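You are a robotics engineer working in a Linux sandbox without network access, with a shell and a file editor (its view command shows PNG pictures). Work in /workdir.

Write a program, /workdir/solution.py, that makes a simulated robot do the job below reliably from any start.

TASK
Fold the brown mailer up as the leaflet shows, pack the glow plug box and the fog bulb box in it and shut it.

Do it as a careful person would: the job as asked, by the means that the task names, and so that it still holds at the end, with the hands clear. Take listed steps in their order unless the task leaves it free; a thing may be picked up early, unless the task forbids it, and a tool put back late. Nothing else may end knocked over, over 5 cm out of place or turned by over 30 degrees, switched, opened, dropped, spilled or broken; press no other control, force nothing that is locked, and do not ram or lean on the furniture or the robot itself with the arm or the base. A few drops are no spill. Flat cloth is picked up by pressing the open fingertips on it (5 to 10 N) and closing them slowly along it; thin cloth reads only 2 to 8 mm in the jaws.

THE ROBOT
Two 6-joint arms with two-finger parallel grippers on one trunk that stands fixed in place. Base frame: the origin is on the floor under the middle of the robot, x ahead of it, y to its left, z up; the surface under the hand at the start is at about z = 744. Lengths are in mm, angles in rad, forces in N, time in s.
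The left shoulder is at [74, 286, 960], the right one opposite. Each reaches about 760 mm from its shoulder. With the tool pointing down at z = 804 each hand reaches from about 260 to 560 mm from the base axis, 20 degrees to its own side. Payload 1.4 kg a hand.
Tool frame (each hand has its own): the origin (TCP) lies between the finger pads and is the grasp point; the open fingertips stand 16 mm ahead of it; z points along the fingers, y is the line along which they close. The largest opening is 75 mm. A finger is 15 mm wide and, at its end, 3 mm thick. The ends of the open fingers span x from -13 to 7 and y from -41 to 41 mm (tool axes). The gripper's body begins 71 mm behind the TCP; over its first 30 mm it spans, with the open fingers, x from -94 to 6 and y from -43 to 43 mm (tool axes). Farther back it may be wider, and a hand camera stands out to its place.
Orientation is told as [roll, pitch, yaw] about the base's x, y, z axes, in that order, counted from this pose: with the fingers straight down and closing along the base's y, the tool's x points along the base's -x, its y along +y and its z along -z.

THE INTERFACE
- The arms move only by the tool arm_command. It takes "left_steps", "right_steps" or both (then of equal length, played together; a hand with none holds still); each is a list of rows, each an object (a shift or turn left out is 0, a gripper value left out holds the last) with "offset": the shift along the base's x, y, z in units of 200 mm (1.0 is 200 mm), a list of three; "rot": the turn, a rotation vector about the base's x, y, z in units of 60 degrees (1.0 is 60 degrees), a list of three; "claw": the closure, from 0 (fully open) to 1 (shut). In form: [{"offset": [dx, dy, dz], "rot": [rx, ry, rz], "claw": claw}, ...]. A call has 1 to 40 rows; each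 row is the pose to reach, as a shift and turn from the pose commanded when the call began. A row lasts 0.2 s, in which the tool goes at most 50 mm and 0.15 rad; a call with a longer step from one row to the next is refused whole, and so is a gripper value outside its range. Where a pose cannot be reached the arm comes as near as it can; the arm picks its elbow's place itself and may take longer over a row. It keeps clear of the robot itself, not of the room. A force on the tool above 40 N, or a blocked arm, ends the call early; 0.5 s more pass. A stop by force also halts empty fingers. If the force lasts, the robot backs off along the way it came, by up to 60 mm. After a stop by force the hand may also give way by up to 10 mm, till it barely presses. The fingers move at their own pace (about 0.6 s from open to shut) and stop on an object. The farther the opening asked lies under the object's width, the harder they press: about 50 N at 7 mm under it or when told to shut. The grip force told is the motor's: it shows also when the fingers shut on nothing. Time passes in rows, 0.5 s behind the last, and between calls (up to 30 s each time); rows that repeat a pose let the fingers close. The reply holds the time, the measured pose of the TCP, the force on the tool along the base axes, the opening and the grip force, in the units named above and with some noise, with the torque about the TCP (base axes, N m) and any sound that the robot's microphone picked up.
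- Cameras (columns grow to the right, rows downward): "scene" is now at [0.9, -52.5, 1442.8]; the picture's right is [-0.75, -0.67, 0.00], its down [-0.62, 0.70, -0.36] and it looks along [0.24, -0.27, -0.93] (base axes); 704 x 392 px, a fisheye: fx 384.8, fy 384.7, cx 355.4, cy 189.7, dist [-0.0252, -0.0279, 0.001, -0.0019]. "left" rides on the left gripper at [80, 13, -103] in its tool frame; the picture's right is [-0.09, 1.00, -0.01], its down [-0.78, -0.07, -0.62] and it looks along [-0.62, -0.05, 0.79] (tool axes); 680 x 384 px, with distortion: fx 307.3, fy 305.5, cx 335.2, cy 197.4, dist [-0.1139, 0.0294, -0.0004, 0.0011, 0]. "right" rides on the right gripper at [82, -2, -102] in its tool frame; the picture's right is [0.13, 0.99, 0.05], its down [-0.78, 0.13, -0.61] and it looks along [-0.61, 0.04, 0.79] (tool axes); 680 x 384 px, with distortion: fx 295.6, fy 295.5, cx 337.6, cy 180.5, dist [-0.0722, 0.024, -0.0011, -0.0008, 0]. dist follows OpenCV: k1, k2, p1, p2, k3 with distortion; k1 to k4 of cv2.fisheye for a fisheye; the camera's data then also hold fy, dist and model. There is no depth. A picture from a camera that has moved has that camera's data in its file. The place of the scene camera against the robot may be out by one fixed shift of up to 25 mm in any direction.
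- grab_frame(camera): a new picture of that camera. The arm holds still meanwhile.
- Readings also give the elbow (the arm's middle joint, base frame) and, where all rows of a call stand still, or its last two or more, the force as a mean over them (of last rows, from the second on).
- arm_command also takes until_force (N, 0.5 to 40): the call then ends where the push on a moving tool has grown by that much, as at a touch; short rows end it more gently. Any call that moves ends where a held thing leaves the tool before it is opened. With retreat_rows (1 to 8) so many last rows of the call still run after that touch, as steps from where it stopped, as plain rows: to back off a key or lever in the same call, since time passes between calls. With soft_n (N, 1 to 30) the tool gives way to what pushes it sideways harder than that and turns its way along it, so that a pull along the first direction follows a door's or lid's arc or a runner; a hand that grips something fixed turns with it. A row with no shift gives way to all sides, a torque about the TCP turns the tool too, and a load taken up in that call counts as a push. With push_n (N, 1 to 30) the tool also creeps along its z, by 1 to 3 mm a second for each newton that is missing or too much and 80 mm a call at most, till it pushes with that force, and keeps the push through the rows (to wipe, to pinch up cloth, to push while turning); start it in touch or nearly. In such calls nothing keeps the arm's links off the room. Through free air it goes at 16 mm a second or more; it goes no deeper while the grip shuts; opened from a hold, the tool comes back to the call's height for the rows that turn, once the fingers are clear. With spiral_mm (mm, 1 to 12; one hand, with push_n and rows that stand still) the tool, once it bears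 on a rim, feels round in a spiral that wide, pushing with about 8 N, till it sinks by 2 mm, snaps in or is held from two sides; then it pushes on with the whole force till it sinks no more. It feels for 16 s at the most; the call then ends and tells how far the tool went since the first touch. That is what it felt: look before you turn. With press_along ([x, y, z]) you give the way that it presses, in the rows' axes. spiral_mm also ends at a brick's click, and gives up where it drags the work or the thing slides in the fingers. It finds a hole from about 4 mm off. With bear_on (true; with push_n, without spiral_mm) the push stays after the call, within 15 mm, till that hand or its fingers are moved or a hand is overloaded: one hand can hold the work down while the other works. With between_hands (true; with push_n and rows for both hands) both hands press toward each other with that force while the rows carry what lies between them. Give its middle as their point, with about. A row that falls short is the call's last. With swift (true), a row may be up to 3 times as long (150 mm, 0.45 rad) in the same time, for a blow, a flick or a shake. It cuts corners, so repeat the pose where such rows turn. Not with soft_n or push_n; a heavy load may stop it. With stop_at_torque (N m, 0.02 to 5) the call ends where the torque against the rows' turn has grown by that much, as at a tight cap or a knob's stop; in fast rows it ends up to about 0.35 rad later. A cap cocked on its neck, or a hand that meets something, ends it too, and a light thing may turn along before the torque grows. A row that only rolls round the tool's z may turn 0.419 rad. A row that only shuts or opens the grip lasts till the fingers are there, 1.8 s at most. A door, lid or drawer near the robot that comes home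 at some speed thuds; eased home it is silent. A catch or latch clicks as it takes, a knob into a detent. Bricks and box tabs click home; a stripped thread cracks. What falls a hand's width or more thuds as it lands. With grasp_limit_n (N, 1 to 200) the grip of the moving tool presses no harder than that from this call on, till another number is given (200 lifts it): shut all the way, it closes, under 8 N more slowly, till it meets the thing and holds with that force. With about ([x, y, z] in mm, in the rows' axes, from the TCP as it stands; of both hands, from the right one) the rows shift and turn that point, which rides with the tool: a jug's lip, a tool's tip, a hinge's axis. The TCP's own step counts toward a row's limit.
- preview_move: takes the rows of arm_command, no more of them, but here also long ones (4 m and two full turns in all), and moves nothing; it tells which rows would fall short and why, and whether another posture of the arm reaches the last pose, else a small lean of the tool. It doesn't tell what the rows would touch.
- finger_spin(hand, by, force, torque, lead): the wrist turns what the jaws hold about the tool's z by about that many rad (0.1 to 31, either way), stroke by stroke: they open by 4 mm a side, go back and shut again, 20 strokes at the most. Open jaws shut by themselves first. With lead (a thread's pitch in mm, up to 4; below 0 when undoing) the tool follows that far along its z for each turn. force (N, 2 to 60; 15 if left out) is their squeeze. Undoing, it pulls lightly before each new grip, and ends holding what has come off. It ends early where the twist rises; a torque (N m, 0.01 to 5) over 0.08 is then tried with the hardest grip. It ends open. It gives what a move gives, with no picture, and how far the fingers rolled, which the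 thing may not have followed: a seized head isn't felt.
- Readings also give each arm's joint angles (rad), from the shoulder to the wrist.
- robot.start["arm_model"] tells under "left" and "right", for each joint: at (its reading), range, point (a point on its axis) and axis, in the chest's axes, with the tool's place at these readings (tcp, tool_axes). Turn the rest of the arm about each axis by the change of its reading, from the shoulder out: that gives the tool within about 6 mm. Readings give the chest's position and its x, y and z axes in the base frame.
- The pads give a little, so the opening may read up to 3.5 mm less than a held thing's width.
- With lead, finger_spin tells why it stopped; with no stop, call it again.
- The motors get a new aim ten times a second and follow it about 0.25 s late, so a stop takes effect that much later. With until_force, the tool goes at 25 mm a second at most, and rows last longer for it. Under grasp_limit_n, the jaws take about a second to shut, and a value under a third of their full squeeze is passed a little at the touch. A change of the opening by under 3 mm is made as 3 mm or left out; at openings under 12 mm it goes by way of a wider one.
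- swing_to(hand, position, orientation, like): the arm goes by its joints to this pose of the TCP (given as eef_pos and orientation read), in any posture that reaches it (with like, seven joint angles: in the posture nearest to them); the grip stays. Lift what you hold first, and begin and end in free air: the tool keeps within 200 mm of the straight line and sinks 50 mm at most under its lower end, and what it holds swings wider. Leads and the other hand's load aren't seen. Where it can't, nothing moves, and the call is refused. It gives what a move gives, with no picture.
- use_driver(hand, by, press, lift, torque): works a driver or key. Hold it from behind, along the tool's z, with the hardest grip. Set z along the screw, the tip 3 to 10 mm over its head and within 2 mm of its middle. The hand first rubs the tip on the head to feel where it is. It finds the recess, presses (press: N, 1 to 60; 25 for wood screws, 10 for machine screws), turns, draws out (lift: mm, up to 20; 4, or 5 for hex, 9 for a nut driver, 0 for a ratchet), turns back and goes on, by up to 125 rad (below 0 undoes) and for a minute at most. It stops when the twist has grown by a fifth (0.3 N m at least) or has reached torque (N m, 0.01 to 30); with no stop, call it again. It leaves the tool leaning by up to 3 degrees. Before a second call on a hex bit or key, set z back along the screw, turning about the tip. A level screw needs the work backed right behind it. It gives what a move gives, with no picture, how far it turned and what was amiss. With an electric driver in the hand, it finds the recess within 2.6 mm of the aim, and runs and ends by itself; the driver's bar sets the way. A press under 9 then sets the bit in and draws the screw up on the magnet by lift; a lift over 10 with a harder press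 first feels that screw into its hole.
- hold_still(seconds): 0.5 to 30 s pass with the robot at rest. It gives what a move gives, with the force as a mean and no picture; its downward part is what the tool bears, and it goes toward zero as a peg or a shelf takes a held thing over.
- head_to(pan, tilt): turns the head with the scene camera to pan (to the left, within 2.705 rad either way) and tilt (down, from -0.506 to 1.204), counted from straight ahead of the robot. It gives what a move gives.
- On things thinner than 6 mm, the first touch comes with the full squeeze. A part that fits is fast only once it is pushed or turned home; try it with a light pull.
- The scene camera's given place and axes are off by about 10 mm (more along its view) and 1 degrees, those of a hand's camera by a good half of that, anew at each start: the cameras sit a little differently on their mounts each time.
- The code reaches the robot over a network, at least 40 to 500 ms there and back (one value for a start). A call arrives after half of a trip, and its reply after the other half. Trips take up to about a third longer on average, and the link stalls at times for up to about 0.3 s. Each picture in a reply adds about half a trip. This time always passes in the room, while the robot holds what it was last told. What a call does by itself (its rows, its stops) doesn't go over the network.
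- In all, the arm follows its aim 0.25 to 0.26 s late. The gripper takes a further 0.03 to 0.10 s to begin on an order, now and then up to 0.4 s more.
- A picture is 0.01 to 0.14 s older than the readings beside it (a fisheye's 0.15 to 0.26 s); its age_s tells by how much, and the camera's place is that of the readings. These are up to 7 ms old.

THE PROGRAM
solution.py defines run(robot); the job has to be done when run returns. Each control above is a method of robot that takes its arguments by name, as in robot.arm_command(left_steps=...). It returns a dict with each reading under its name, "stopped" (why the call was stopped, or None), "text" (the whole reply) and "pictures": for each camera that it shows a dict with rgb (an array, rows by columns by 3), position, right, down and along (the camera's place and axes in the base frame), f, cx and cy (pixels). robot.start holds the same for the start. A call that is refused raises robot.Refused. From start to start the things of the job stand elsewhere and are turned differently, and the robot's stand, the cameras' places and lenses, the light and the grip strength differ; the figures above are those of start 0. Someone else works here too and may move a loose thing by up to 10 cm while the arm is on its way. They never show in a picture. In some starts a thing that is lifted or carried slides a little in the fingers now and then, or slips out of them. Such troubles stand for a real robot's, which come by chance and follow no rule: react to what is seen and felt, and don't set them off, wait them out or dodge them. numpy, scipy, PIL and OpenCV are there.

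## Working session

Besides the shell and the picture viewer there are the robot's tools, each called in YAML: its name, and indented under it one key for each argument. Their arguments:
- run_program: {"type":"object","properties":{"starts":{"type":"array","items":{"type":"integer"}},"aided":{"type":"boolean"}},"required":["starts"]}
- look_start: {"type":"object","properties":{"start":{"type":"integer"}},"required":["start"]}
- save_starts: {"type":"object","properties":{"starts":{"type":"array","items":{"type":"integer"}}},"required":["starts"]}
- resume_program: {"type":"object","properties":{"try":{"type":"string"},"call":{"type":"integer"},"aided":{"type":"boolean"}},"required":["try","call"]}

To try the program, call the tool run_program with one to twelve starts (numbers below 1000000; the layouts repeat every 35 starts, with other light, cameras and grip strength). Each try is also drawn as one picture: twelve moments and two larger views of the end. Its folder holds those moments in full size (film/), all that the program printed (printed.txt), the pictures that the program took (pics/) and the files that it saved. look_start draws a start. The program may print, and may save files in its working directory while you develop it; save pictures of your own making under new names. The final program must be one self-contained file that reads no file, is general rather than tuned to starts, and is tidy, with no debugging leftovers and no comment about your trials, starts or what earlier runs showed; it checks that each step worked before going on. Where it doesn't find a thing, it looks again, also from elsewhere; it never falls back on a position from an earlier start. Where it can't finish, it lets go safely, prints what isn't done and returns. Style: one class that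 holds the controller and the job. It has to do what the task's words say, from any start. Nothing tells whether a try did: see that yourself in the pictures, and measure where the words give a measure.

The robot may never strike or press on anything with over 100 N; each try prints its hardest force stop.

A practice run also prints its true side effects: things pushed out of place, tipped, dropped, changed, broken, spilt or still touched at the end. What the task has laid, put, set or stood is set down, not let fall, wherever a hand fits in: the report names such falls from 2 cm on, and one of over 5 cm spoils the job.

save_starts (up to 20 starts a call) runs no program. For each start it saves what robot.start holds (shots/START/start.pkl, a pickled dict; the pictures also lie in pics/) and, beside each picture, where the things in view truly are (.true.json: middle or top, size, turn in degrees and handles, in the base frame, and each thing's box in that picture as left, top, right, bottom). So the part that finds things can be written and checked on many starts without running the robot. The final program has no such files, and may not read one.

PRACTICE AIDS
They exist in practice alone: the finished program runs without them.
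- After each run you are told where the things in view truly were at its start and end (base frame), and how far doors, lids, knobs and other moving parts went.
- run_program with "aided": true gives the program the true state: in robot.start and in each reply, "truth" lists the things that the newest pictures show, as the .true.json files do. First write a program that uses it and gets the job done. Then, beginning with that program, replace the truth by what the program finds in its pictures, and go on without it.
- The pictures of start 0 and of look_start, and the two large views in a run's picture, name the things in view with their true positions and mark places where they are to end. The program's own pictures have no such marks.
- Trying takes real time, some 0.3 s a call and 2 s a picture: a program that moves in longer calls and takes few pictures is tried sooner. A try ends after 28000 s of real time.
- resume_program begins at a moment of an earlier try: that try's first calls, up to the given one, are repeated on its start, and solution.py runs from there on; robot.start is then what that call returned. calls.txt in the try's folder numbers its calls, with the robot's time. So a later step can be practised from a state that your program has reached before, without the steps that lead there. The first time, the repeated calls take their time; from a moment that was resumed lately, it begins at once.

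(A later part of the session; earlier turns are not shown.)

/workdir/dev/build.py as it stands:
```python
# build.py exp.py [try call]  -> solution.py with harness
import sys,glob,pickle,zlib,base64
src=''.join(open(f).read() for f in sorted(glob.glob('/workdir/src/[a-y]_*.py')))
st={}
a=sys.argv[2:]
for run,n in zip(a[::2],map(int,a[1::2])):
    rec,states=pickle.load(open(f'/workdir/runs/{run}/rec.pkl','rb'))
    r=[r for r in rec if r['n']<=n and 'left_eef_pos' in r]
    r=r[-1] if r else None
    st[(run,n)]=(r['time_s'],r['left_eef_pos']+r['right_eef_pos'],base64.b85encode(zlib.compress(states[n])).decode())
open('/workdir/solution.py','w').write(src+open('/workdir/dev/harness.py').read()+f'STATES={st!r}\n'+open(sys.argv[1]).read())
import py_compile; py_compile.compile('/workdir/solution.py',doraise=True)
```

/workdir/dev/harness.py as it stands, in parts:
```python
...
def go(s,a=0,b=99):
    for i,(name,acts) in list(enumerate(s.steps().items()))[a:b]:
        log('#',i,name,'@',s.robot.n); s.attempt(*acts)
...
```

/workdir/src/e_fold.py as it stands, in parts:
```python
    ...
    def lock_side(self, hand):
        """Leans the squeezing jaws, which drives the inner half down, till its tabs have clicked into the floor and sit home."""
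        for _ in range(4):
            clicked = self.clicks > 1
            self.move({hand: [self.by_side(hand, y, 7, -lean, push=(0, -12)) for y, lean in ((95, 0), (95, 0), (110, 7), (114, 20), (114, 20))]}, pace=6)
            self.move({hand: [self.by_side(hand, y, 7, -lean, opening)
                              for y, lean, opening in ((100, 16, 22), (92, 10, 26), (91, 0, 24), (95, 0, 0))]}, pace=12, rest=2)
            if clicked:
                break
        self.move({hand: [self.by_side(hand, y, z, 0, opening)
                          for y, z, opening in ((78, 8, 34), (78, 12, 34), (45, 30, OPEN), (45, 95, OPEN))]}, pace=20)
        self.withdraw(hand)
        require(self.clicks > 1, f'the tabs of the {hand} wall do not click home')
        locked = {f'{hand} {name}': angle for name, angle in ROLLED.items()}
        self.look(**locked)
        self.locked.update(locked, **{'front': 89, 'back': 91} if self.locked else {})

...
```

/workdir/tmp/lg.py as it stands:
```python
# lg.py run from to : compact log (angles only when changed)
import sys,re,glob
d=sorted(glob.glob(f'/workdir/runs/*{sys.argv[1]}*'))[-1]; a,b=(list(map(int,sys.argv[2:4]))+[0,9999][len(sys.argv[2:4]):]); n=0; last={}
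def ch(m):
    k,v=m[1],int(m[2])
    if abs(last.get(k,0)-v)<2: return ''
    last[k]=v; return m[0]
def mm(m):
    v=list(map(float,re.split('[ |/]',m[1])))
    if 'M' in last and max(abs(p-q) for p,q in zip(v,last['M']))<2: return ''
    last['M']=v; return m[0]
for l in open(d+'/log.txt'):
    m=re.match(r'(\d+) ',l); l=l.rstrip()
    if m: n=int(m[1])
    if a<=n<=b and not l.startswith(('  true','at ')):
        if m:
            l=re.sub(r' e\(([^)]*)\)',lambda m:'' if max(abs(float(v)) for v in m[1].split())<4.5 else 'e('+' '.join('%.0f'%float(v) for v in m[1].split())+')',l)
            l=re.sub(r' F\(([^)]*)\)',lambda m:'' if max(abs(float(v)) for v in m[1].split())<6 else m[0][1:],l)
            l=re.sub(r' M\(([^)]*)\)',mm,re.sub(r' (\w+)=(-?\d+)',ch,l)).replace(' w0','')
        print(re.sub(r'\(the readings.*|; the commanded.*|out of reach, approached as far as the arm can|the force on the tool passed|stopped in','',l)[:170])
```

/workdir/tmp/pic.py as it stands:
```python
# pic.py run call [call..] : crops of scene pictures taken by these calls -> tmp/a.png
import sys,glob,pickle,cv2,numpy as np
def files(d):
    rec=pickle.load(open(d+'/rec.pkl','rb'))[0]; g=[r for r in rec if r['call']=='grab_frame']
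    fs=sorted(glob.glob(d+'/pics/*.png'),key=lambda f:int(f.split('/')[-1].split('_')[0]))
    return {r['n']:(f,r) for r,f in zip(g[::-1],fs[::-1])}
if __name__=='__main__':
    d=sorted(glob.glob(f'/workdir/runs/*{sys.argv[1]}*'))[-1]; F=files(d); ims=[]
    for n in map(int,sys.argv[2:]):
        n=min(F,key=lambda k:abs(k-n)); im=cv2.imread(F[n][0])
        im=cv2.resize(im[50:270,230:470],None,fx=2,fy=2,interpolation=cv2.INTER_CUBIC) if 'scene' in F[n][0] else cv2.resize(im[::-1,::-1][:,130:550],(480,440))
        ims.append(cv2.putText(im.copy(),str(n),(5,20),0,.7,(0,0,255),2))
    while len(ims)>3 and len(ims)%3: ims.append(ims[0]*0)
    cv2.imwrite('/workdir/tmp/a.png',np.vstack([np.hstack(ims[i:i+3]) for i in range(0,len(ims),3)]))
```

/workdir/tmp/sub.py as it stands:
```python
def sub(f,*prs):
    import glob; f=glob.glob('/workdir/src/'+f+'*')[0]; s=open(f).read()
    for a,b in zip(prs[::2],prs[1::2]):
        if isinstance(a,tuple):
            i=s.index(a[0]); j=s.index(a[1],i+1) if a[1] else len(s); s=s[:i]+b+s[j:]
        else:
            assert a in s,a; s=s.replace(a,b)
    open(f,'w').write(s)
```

```bash
cd /workdir && for s in 080_start70 080_start72 080_start73 080_start74 080_start76 078_start36 078_start46 078_start62 078_start67; do echo == $s; grep -E '^[0-9]+ [lr]\((-2[0-9] -?10[0-9] -[0-9]|-[6-8] -?95 10|-10 -?84 31|-[6-8] -?83 98)\)' runs/$s/log.txt | python3 -c "
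import sys,re
for l in sys.stdin:
    h=l.split()[1][0]; z=l.split()[3][:-1]; g=lambda k:(re.findall(' '+k+r'=(\d+)',l)+['?'])[0]
    print({'31':'|'+h+':','10':'','98':'end'}.get(z,'S')+g(h+'wt')+('*' if 'click' in l else '')+('(B'+g('B')+')' if ' B=' in l else ''),end=' ')
print()"; done; python3 tmp/lg.py 080_start72 278 287 | cut -c1-250; grep '^283' runs/080_start72/log.txt | sed 's/.*!!//'; python3 tmp/pic.py 080_start78 206 222 230
```

```text
== 080_start70
|l:98(B90) 71(B90) S81*(B90) 80(B90) S82(B90) 81(B90) end80(B90) |r:98 73 S85*(B90) 84(B90) S88(B90) 86(B90) end85(B90) 
== 080_start72
|l:96 69(B86) S78(B86) 76(B83) S80*(B83) 80(B88) S83(B88) 82(B88) end81(B88) |r:99 74 S82*(B88) 83(B89) S86(B90) 85(B90) 
== 080_start73
|l:99 70 S82*(B91) 81(B91) S86(B91) 84(B90) |r:99 69 S82*(B90) 82(B90) S86(B90) 85(B90) 
== 080_start74
|l:98 70(B88) S77(B88) 75(B83) S81*(B84) 82(B88) S86(B88) 87(B88) end85(B88) |r:98(B88) 71(B88) S79(B88) 79*(B89) S81(B89) 81(B89) 
== 080_start76
|l:97(B90) 70(B90) S81*(B90) 79(B90) S82(B90) 82(B90) end81(B90) |r:98(B90) 68(B90) S77(B90) 76(B90) S82*(B90) 82(B90) S86(B90) 84(B90) 
== 078_start36
|l:98 70(B88) S78(B88) 77(B83) S80*(B83) 80(B88) S82(B88) 82(B88) |r:98 73(B88) S80*(B88) 81(B89) S82(B89) 83(B89) end82(B89) 
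== 078_start46
|l:98(B88) 74(B88) S81*(B88) 80(B88) S85(B88) 84(B88) |r:98(B88) 69(B88) S80*(B89) 81(B89) S83(B89) 81(B90) 
== 078_start62
|l:97(B90) 70(B90) S81*(B90) 81(B90) S84(B90) 82(B90) end82(B90) |r:97(B90) 80*(B90) S87(B90) 85(B90) end85(B90) 
== 078_start67
|l:98(B88) 71(B88) S81*(B88) 81(B88) S83(B88) 83(B88) |r:97(B88) 72(B88) S83*(B88) 82(B89) S86(B89) 84(B90) 
278 r(28 -392 24) w46 M(-5 -4 2|0/0) B=90 F=89 low=90 lwt=81 rbe=90 riw=95 row=90 rwt=84
279 r(-21 -230 92) w46 liw=98
in hand [(array([ 4.8,  0.4, -3.7, -0.2, -0.8,  0. ]), np.float64(0.9)), (array([ 5. ,  0.4, -4. , -0.1, -0.8,  0. ]), np.float64(1.0))]
281 look (440 -4|0) u0.00
282 r(-4 -34 88) w46 rfe=90
283 r(2 -21 14)e(15 11 10) w46 M(-5 3 3|-0/1) lbe=90 L=-5 !! the right forearm leant on something, up to 8 N
284 r(18 -10 24) w52 !! the right forearm leant on something, up to 8 N
285 r(18 -10 99) w53 M(-3 2 2|1/0) L=-2
286 r(-110 -286 150) w53
287 look (442 2|2) u0.00
# 11 fold wings and tuck flap @ 288
 the right forearm leant on something, up to 8 N
```

View /workdir/tmp/a.png

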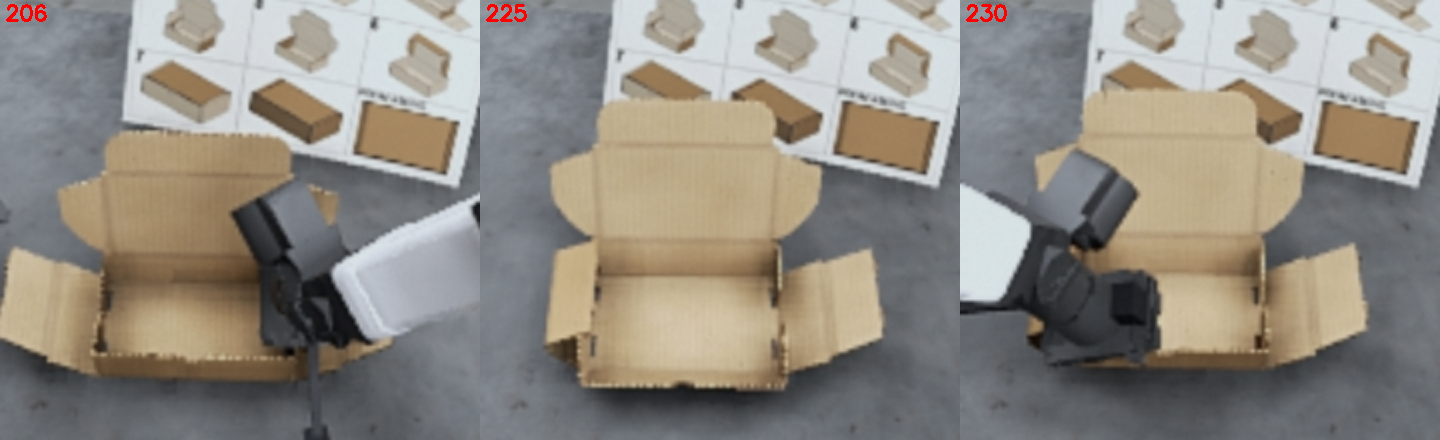

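```bash
cd /workdir && for s in 70 72 73 74 76; do sed -n '/^# 7/,/^# 11/p' runs/080_start$s/log.txt | grep -oE '^[0-9]+ | L=-?[0-9]+| lid:-?[0-9]+' | tr -d '\n' | grep -oE '[0-9]+  (L=|lid:)-?[0-9]{1,2}' | awk '{if(substr($2,1,4)!=p)printf "%s ",$2; p=substr($2,1,4)}' | cut -c1-100; echo; done
T="**{f'{h} {w}':a for h in SIDE for w,a in ROLLED.items()}"
for L in -2 -8 -15; do python3 dev/dry.py 435 0 "{'front':89,'back':91,'lid':$L,$T}" "s.box_in_hand=lambda h,k:inv(pose((3,0,10),aim(0,20,0)));s.put_in('left',GLOW,-90,(-3,31),(3,19))" | cut -c1-200; done
sed -i 's/((95, 0), (95, 0), (110, 7), (114, 20), (114, 20))/((95, 0), (95, 0), (110, 7), (115, 26), (115, 26))/' src/e_fold.py
python3 dev/dry.py 425,450 0 "{'front':89,'back':91,'lid':-8,$T}" "s.release_ears('right');s.lock_side('left')" | cut -c1-200
for y in 60 45; do sed -i -E "s/\(-56.5 - depth, [0-9]+, CARD/(-56.5 - depth, $y, CARD/" src/e_fold.py; python3 dev/dry.py 432 0 "{'front':50,'back':80,'lid':-8,'left outer':52,'left top':37,'left inner':63,'right outer':40,**{f'{h} {w} ear':90 for h in SIDE for w in ('front','back')}}" "s.grip_front('left');s.nudge_back('right');s.pinch_ears('right',12);s.release_front('left',True)" | cut -c1-200; done
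```

```text
L=-82 lid:-52 L=-82 L=-72 L=-62 lid:-32 L=-62 lid:-62 L=-62 L=-72 L=-92 L=-82 

L=41 L=42 L=-22 lid:-42 L=-22 lid:-12 L=-52 L=-22 

L=-72 lid:-62 L=-72 L=-62 L=-52 L=-62 lid:-62 L=-62 L=-82 L=-72 

L=-62 lid:-52 L=-62 L=-52 L=-42 lid:-12 L=-42 L=-52 lid:-72 L=-52 

L=32 L=52 L=42 L=-82 lid:-82 L=-82 L=-72 L=-62 L=-52 lid:-22 L=-52 L=-62 lid:-72 L=-62 L=-82 

X 435.0
 2 put_in l.j5~flap 0@10/12
 3 put_in l.j5~flap 1@0/3
 4 put_in l.j5~flap 2@0/6
X 435.0
 2 put_in l.j5~flap 1@11/12
 3 put_in l.j5~flap 1@0/3
 4 put_in l.j5~flap 2@0/6
X 435.0
 2 put_in l.j5~flap 7@10/12
 3 put_in l.j5~flap 7@0/3
X 425.0
 0 release_ears r.finger~right top 10@16/30; r.finger~right inner 7@18/30
 1 lock_side l.finger~left top 3@66/82; l.finger~left front ear 2@68/82; l.finger~left outer 1@80/82; l.finger~left inner 0@72/82; l.body~front 9@80/82
 2 lock_side l.finger~left inner 1@0/12; l.finger~left outer 2@2/12; l.finger~left front ear 2@8/12
X 450.0
 0 release_ears r.finger~right top 6@16/31; r.finger~right inner 7@20/31
 1 lock_side l.finger~left inner 0@74/84; l.finger~left front ear 2@70/84; l.finger~left outer 1@82/84; l.body~front 9@82/84
 2 lock_side l.finger~left inner 1@0/12; l.finger~left outer 2@2/12; l.finger~left front ear 2@8/12
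X 432.0
 2 turn_front l.finger~left inner 2@13/14
 3 grip_front l.finger~left inner 2@0/2
 4 nudge_back l.finger~left inner 2@0/19; r room 4@18/19
 5 nudge_back r room 4@0/24; l.finger~left inner 2@0/24
 6 nudge_back l.finger~left inner 2@0/4; r room 5@3/4
 7 pinch_ears l.finger~left inner 2@0/13
 8 pinch_ears l.finger~left inner 2@0/5
 9 pinch_ears l.finger~left inner 2@0/9; r.finger~right front ear 3@0/9
 10 pinch_ears l.finger~left inner 2@0/6; r.finger~right front ear 1@2/6
 11 pinch_ears l.finger~left inner 2@0/4; r.finger~right front ear 1@0/4
 12 release_front l.finger~left inner 2@0/8; r.finger~right front ear 1@0/8; hands 27@7/8
 13 withdraw hands 28@0/18; r.finger~right front ear 1@0/18
FF 4 nudge_back r room 4@18/19
FF 5 nudge_back r room 4@0/24
FF 6 nudge_back r room 5@2/4
X 432.0
 2 turn_front l.finger~left inner 7@12/14
 3 grip_front l.finger~left inner 9@1/2
 4 nudge_back l.finger~left inner 9@0/19; r room 4@18/19
 5 nudge_back r room 4@0/24; l.finger~left inner 9@0/24
 6 nudge_back l.finger~left inner 9@0/4; r room 5@3/4
 7 pinch_ears l.finger~left inner 9@0/13; hands 21@12/13
 8 pinch_ears hands 14@2/5; l.finger~left inner 9@0/5
 9 pinch_ears hands 15@0/9; l.finger~left inner 9@0/9; r.finger~right front ear 3@0/9
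 10 pinch_ears hands 13@0/6; l.finger~left inner 9@0/6; r.finger~right front ear 1@2/6
 11 pinch_ears hands 15@0/4; l.finger~left inner 9@0/4; r.finger~right front ear 1@0/4
 12 release_front hands 13@7/8; l.finger~left inner 9@2/8; r.finger~right front ear 1@0/8
 13 withdraw hands 14@0/18; r.finger~right front ear 1@0/18
FF 4 nudge_back r room 4@18/19
FF 5 nudge_back r room 4@0/24
FF 6 nudge_back r room 5@2/4
```

```bash
cd /workdir && sed -i -E "s/\(-56.5 - depth, [0-9]+, CARD/(-56.5 - depth, 60, CARD/" src/e_fold.py; for s in 72 74 70; do n=$(grep '^# 7' runs/080_start$s/log.txt | awk '{print $NF}'); python3 tmp/lg.py 080_start$s $((n+8)) $((n+26)) | grep -E '=|look' | cut -c1-110; echo; done; for s in 70 72 73 74 76 78; do sed -n '/^# 4/,/^# 5/p' runs/080_start$s/log.txt | grep -E 'l\(13|look' | grep -oE ' (B|L)=-?[0-9]+|back:[0-9]+' | tr -d '\n'; echo; done
```

```text
204 r(125 -63 161)e(-2 -0 -5) M(-5 -3 2|-1/0) B=80 F=86 lbe=92 lfe=92 low=39 L=4 rbe=92
205 r(125 -153 162) rfe=92
206 look (433 -0|-0) u0.00 back:83
207 r(5 -95 56) w28 M(-3 -6 2|0/0) row=32
213 look (432 1|1) u0.00 back:89
214 l(-60 61 96) w32 B=86
217 l(26 63 177) M(3 -5 2|-4/0) L=-2
219 look (438 -1|-2) u0.00 back:86 lid:-4
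221 l(-8 100 94) liw=2 low=88 lwt=3
222 l(-10 84 31) w38 liw=32 lwt=96

215 r(121 -63 160) M(5 -1 0|-1/0) B=81 F=86 low=39 rbe=92 rfe=91
217 look (430 -2|0) u0.00 back:81
218 r(5 -95 56) w28 M(8 -3 0|-0/0) row=39
220 r(7 -96 18) w28 row=34
221 r(7 -96 18) w2 rbe=90
222 r(-33 -109 -17)e(32 15 21)F(-4 -1 26) w3 B=88
224 look (430 -3|1) u0.00 back:90 ro:38
228 l(26 63 177) M(14 0 0|-3/0) L=-6
230 look (437 -3|-2) u0.00 lid:-5
231 l(-7 182 29) M(7 0 0|-0/0) lbe=91 lfe=92
232 l(-8 100 94) liw=2 low=88 lwt=3
233 l(-10 84 31) w38 lfe=94 liw=26 low=90 lwt=98

191 r(125 -63 161)e(-2 -2 -6) M(12 1 2|-0/0) B=80 F=86 lbe=90 lfe=92 low=36 rbe=91
193 look (431 -2|1) u0.00 back:82
194 r(5 -95 56) w28 rfe=91 row=40
197 r(-33 -109 -17)e(32 14 21)F(-4 -1 24) w3 F=88 row=37
199 look (430 -2|1) u0.00 back:91
200 l(-60 61 96) w32 B=90
203 l(26 63 177) M(19 -0 2|-3/0) L=-8
205 look (437 -5|-1) u0.00 lid:-5
207 l(-8 100 94) liw=2 low=89 lwt=3
208 l(-10 84 31) w38 liw=30 lwt=98
209 l(-7 95 10) w9 lfe=90 liw=109 lwt=71

 B=31 B=70 B=75 B=77 B=79 B=80 B=80 B=80 B=80 B=80back:82
 B=32 B=71 L=2 B=76 L=3 B=78 L=4 B=79 L=4 B=80 L=4 B=80 L=4 B=80 L=5 B=80 L=5 B=80 L=5back:83
 B=32back:32 B=70 B=75 B=77 B=79 B=79 B=80 B=80 B=80 B=80back:81
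back:30 B=31 B=71 B=76 B=78 B=79 B=80 B=80 B=80 B=80 B=80back:81
 B=29back:31 B=70 L=2 B=75 L=3 B=78 L=3 B=79 L=4 B=80 L=4 B=80 L=4 B=80 L=5 B=80 L=5 B=80 L=5back:84
 B=32back:33 B=69 L=2 B=74 L=3 B=77 L=3 B=78 L=4 B=79 L=4 B=79 L=4 B=80 L=4 B=80 L=5 B=80 L=5back:83
```

```bash
cd /workdir/tmp && cat > ed.py <<'E'
from sub import sub
sub('e_',"for _ in range(8):","for _ in range(5):","(95, 77, 90, 102)","(95, 67, 85, 102)","self.folds['lid'] = -8","self.folds['lid'] = -13",
'''up=0., depth=27.):
        """A hand's station astride the front wall, on its own side of the mailer."""
        steep = max(angle, 56)
''','''up=0.):
        """A hand's station astride the front wall on its own side, clear of a side wall that hangs half rolled."""
        depth, y = (39, 57) if hand + ' top' in self.folds.keys() - self.locked else (27, 60)
        steep = max(angle, 56)
''',"(-56.5 - depth, 60,","(-56.5 - depth, y,")
E
python3 ed.py; cd ..; python3 dev/dry.py 432 0 "{'front':50,'back':80,'lid':-8,'left outer':52,'left top':37,'left inner':63,'right outer':40,**{f'{h} {w} ear':90 for h in SIDE for w in ('front','back')}}" "s.grip_front('left');s.nudge_back('right');s.pinch_ears('right',12);s.release_front('left',True);s.folds['back']=90;s.lean_lid('left')" | cut -c1-120 | grep -v FF
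cat > tmp/e.py <<'E'
class Dev(MailerJob):
    def main(s):
        s.go(7,9 if N0>200 else 99)
E
python3 dev/build.py tmp/e.py 080_start78 224 080_start72 196; grep '^# 7' runs/080_start72/log.txt
```

```text
X 432.0
 2 turn_front l.finger~left inner 3@13/14
 3 grip_front l.finger~left inner 3@0/2
 4 nudge_back l.finger~left inner 3@0/19; r room 4@18/19
 5 nudge_back r room 4@0/24; l.finger~left inner 3@10/24
 6 nudge_back l.finger~left inner 3@0/4; r room 5@3/4
 7 pinch_ears l.finger~left inner 3@0/13
 8 pinch_ears l.finger~left inner 3@0/5; hands 26@2/5
 9 pinch_ears hands 27@0/9; l.finger~left inner 3@2/9; r.finger~right front ear 3@0/9
 10 pinch_ears hands 28@0/6; l.finger~left inner 3@0/6; r.finger~right front ear 1@2/6
 11 pinch_ears l.finger~left inner 3@0/4; r.finger~right front ear 1@0/4
 12 release_front l.finger~left inner 3@0/8; r.finger~right front ear 1@0/8; hands 28@4/8
 13 withdraw r.finger~right front ear 1@0/18
 14 lean_lid r.finger~right front ear 1@0/16
 15 lean_lid r.finger~right front ear 1@2/23
 16 lean_lid r.finger~right front ear 1@0/4
# 7 roll the left wall @ 196
```

```bash
cd /workdir && sed -i 's/(39, 57) if/(39, 54) if/' src/e_fold.py && python3 dev/build.py tmp/e.py 080_start78 224 080_start72 196
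```

```text
(no output)
```

resume_program:
  try: "080_start78"
  call: 224
  aided: true

```text
start 78: the program ran to its end; ended at 1249 s after 261 calls; force stops 8, the hardest at 55 N; side effects: none; picture: runs/081_start78/film.png
truly, at the start (base frame, mm): brown mailer middle [452.0, -93.0, 745.0], turned -38.0 degrees; glow plug box middle [510.0, 354.0, 756.0], turned -24.0 degrees; brown mailer inside top [454.0, -89.0, 747.0], turned -38.0 degrees; fog bulb box middle [373.0, -400.0, 757.0], turned 175.0 degrees; brown mailer front wall middle [400.0, -157.0, 745.0], turned to 0.0 degrees (shut 90.0, open 0.0); brown mailer left front ear middle [307.0, -82.0, 745.0], turned to -0.0 degrees (shut 90.0, open 0.0); brown mailer right front ear middle [495.0, -231.0, 745.0], turned to -0.0 degrees (shut 90.0, open 0.0); brown mailer left outer wall middle [354.0, -15.0, 745.0], turned to -0.0 degrees (shut 90.0, open 0.0); brown mailer left wall top middle [330.0, 4.0, 745.0], turned to 0.0 degrees (shut 90.0, open 0.0); brown mailer right outer wall middle [550.0, -170.0, 745.0], turned to -0.0 degrees (shut 90.0, open 0.0); brown mailer left inner wall middle [307.0, 22.0, 745.0], turned to 0.0 degrees (shut 90.0, open 0.0); brown mailer right wall top middle [573.0, -189.0, 745.0], turned to 0.0 degrees (shut 90.0, open 0.0); brown mailer back wall middle [503.0, -27.0, 745.0], turned to -0.0 degrees (shut 90.0, open 0.0); brown mailer right inner wall middle [596.0, -207.0, 745.0], turned to 0.0 degrees (shut 90.0, open 0.0); brown mailer left back ear middle [409.0, 46.0, 745.0], turned to 0.0 degrees (shut 90.0, open 0.0); brown mailer right back ear middle [596.0, -103.0, 745.0], turned to 0.0 degrees (shut 90.0, open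 0.0)
truly, at the end (base frame, mm): brown mailer middle [460.0, -61.0, 745.0], turned -93.0 degrees; glow plug box middle [408.0, 392.0, 756.0], turned -1.0 degrees; brown mailer inside top [464.0, -61.0, 747.0], turned -93.0 degrees; fog bulb box middle [373.0, -400.0, 757.0], turned 175.0 degrees; brown mailer right inner wall middle [450.0, -240.0, 774.0], turned to 0.6 degrees (shut 90.0, open 0.0); brown mailer right wall top middle [452.0, -213.0, 764.0], turned to 0.5 degrees (shut 90.0, open 0.0); brown mailer right front ear middle [404.0, -153.0, 780.0], turned to 90.5 degrees (shut 90.0, open 0.0); brown mailer right outer wall middle [453.0, -185.0, 754.0], turned to 18.9 degrees (shut 90.0, open 0.0); brown mailer right lid wing middle [541.0, -172.0, 850.0], turned to 0.0 degrees (shut 90.0, open 0.0); brown mailer right back ear middle [493.0, -159.0, 775.0], turned to 88.4 degrees (shut 90.0, open 0.0); brown mailer front wall middle [388.0, -57.0, 766.0], turned to 53.8 degrees (shut 90.0, open 0.0); brown mailer left wall top middle [467.0, 71.0, 790.0], turned to 0.3 degrees (shut 90.0, open 0.0); brown mailer left inner wall middle [467.0, 58.0, 814.0], turned to 72.3 degrees (shut 90.0, open 0.0)
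truly, parts that move: brown mailer front wall turns from 90 (shut) to 0 (open) degrees: 0 at the start, 0 to 92.4 on the way, 53.8 at the end; brown mailer left front ear turns from 90 (shut) to 0 (open) degrees: -0 at the start, -0 to 172 on the way, 91.7 at the end; brown mailer right front ear turns from 90 (shut) to 0 (open) degrees: -0 at the start, -0 to 172 on the way, 90.5 at the end; brown mailer left outer wall turns from 90 (shut) to 0 (open) degrees: -0 at the start, -0 to 92.1 on the way, 92 at the end; brown mailer left wall top turns from 90 (shut) to 0 (open) degrees: 0 at the start, -5.7 to 78.5 on the way, 0.3 at the end; brown mailer right outer wall turns from 90 (shut) to 0 (open) degrees: -0 at the start, -0.1 to 84.7 on the way, 18.9 at the end; brown mailer left inner wall turns from 90 (shut) to 0 (open) degrees: 0 at the start, 0 to 122.7 on the way, 72.3 at the end; brown mailer right wall top turns from 90 (shut) to 0 (open) degrees: 0 at the start, -0.1 to 5.9 on the way, 0.5 at the end
Setback: a box has slipped out of the jaws.
Setback: a box has slipped out of the jaws.
Setback: the right hand has missed the front wall.
Setback: a box has slipped out of the jaws.
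Setback: a box has slipped out of the jaws.
```

resume_program:
  try: "080_start72"
  call: 196
  aided: true

```text
start 72: the simulator could not run this start; take another
```

```bash
cd /workdir && ls src dev tmp | head -150 && wc -l src/*.py
```

```text
dev:
base0.py
base1.py
build.py
data.py
dry.py
final.py
flat.py
geo.py
harness.py
kin.py
kin2.py
rk.py
trk.py

src:
a_head.py
a_track.py
b_motion.py
c_calib.py
d_slide.py
e_fold.py
f_pack.py
g_lid.py
h_job.py
z_run.py

tmp:
a.png
b.png
bx.py
col.py
e.py
e028.py
e029.py
e031.py
e033.py
e051.py
e068.py
e_fold_old.py
ed.py
efull.py
f_7_10_left.png
f_7_11_right.png
f_7_13_left.png
f_7_14_right.png
f_7_16_left.png
f_7_17_right.png
f_7_19_left.png
f_7_20_right.png
f_7_22_left.png
f_7_23_right.png
f_7_25_left.png
f_7_26_right.png
f_7_28_left.png
f_7_29_right.png
f_7_31_left.png
f_7_32_right.png
f_7_34_left.png
f_7_35_right.png
f_7_37_left.png
f_7_38_right.png
f_7_3_scene.png
f_7_40_left.png
f_7_41_right.png
f_7_43_left.png
f_7_44_right.png
f_7_4_left.png
f_7_5_right.png
f_7_7_left.png
f_7_8_right.png
f_9_10_left.png
f_9_11_right.png
f_9_13_left.png
f_9_14_right.png
f_9_16_left.png
f_9_17_right.png
f_9_19_left.png
f_9_20_right.png
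f_9_22_left.png
f_9_23_right.png
f_9_25_left.png
f_9_26_right.png
f_9_28_left.png
f_9_29_right.png
f_9_31_left.png
f_9_32_right.png
f_9_34_left.png
f_9_35_right.png
f_9_37_left.png
f_9_38_right.png
f_9_3_scene.png
f_9_40_left.png
f_9_41_right.png
f_9_43_left.png
f_9_44_right.png
f_9_4_left.png
f_9_5_right.png
f_9_7_left.png
f_9_8_right.png
fits.pkl
j.py
last.sh
lg.py
lib.py
looks.pkl
mos.py
ortho.npy
ortho.py
pic.py
rect.py
rk.py
sheet0.png
sheet1.png
sheet2.png
show.sh
src_079
stat.py
sub.py
survey.py
t.py
t1.py
t2.py
t3.py
t4.py
t5.py
tips.py
top.py
trk.pkl
  412 src/a_head.py
   96 src/a_track.py
  165 src/b_motion.py
  170 src/c_calib.py
  132 src/d_slide.py
  339 src/e_fold.py
  112 src/f_pack.py
  134 src/g_lid.py
   58 src/h_job.py
    4 src/z_run.py
 1622 total
```

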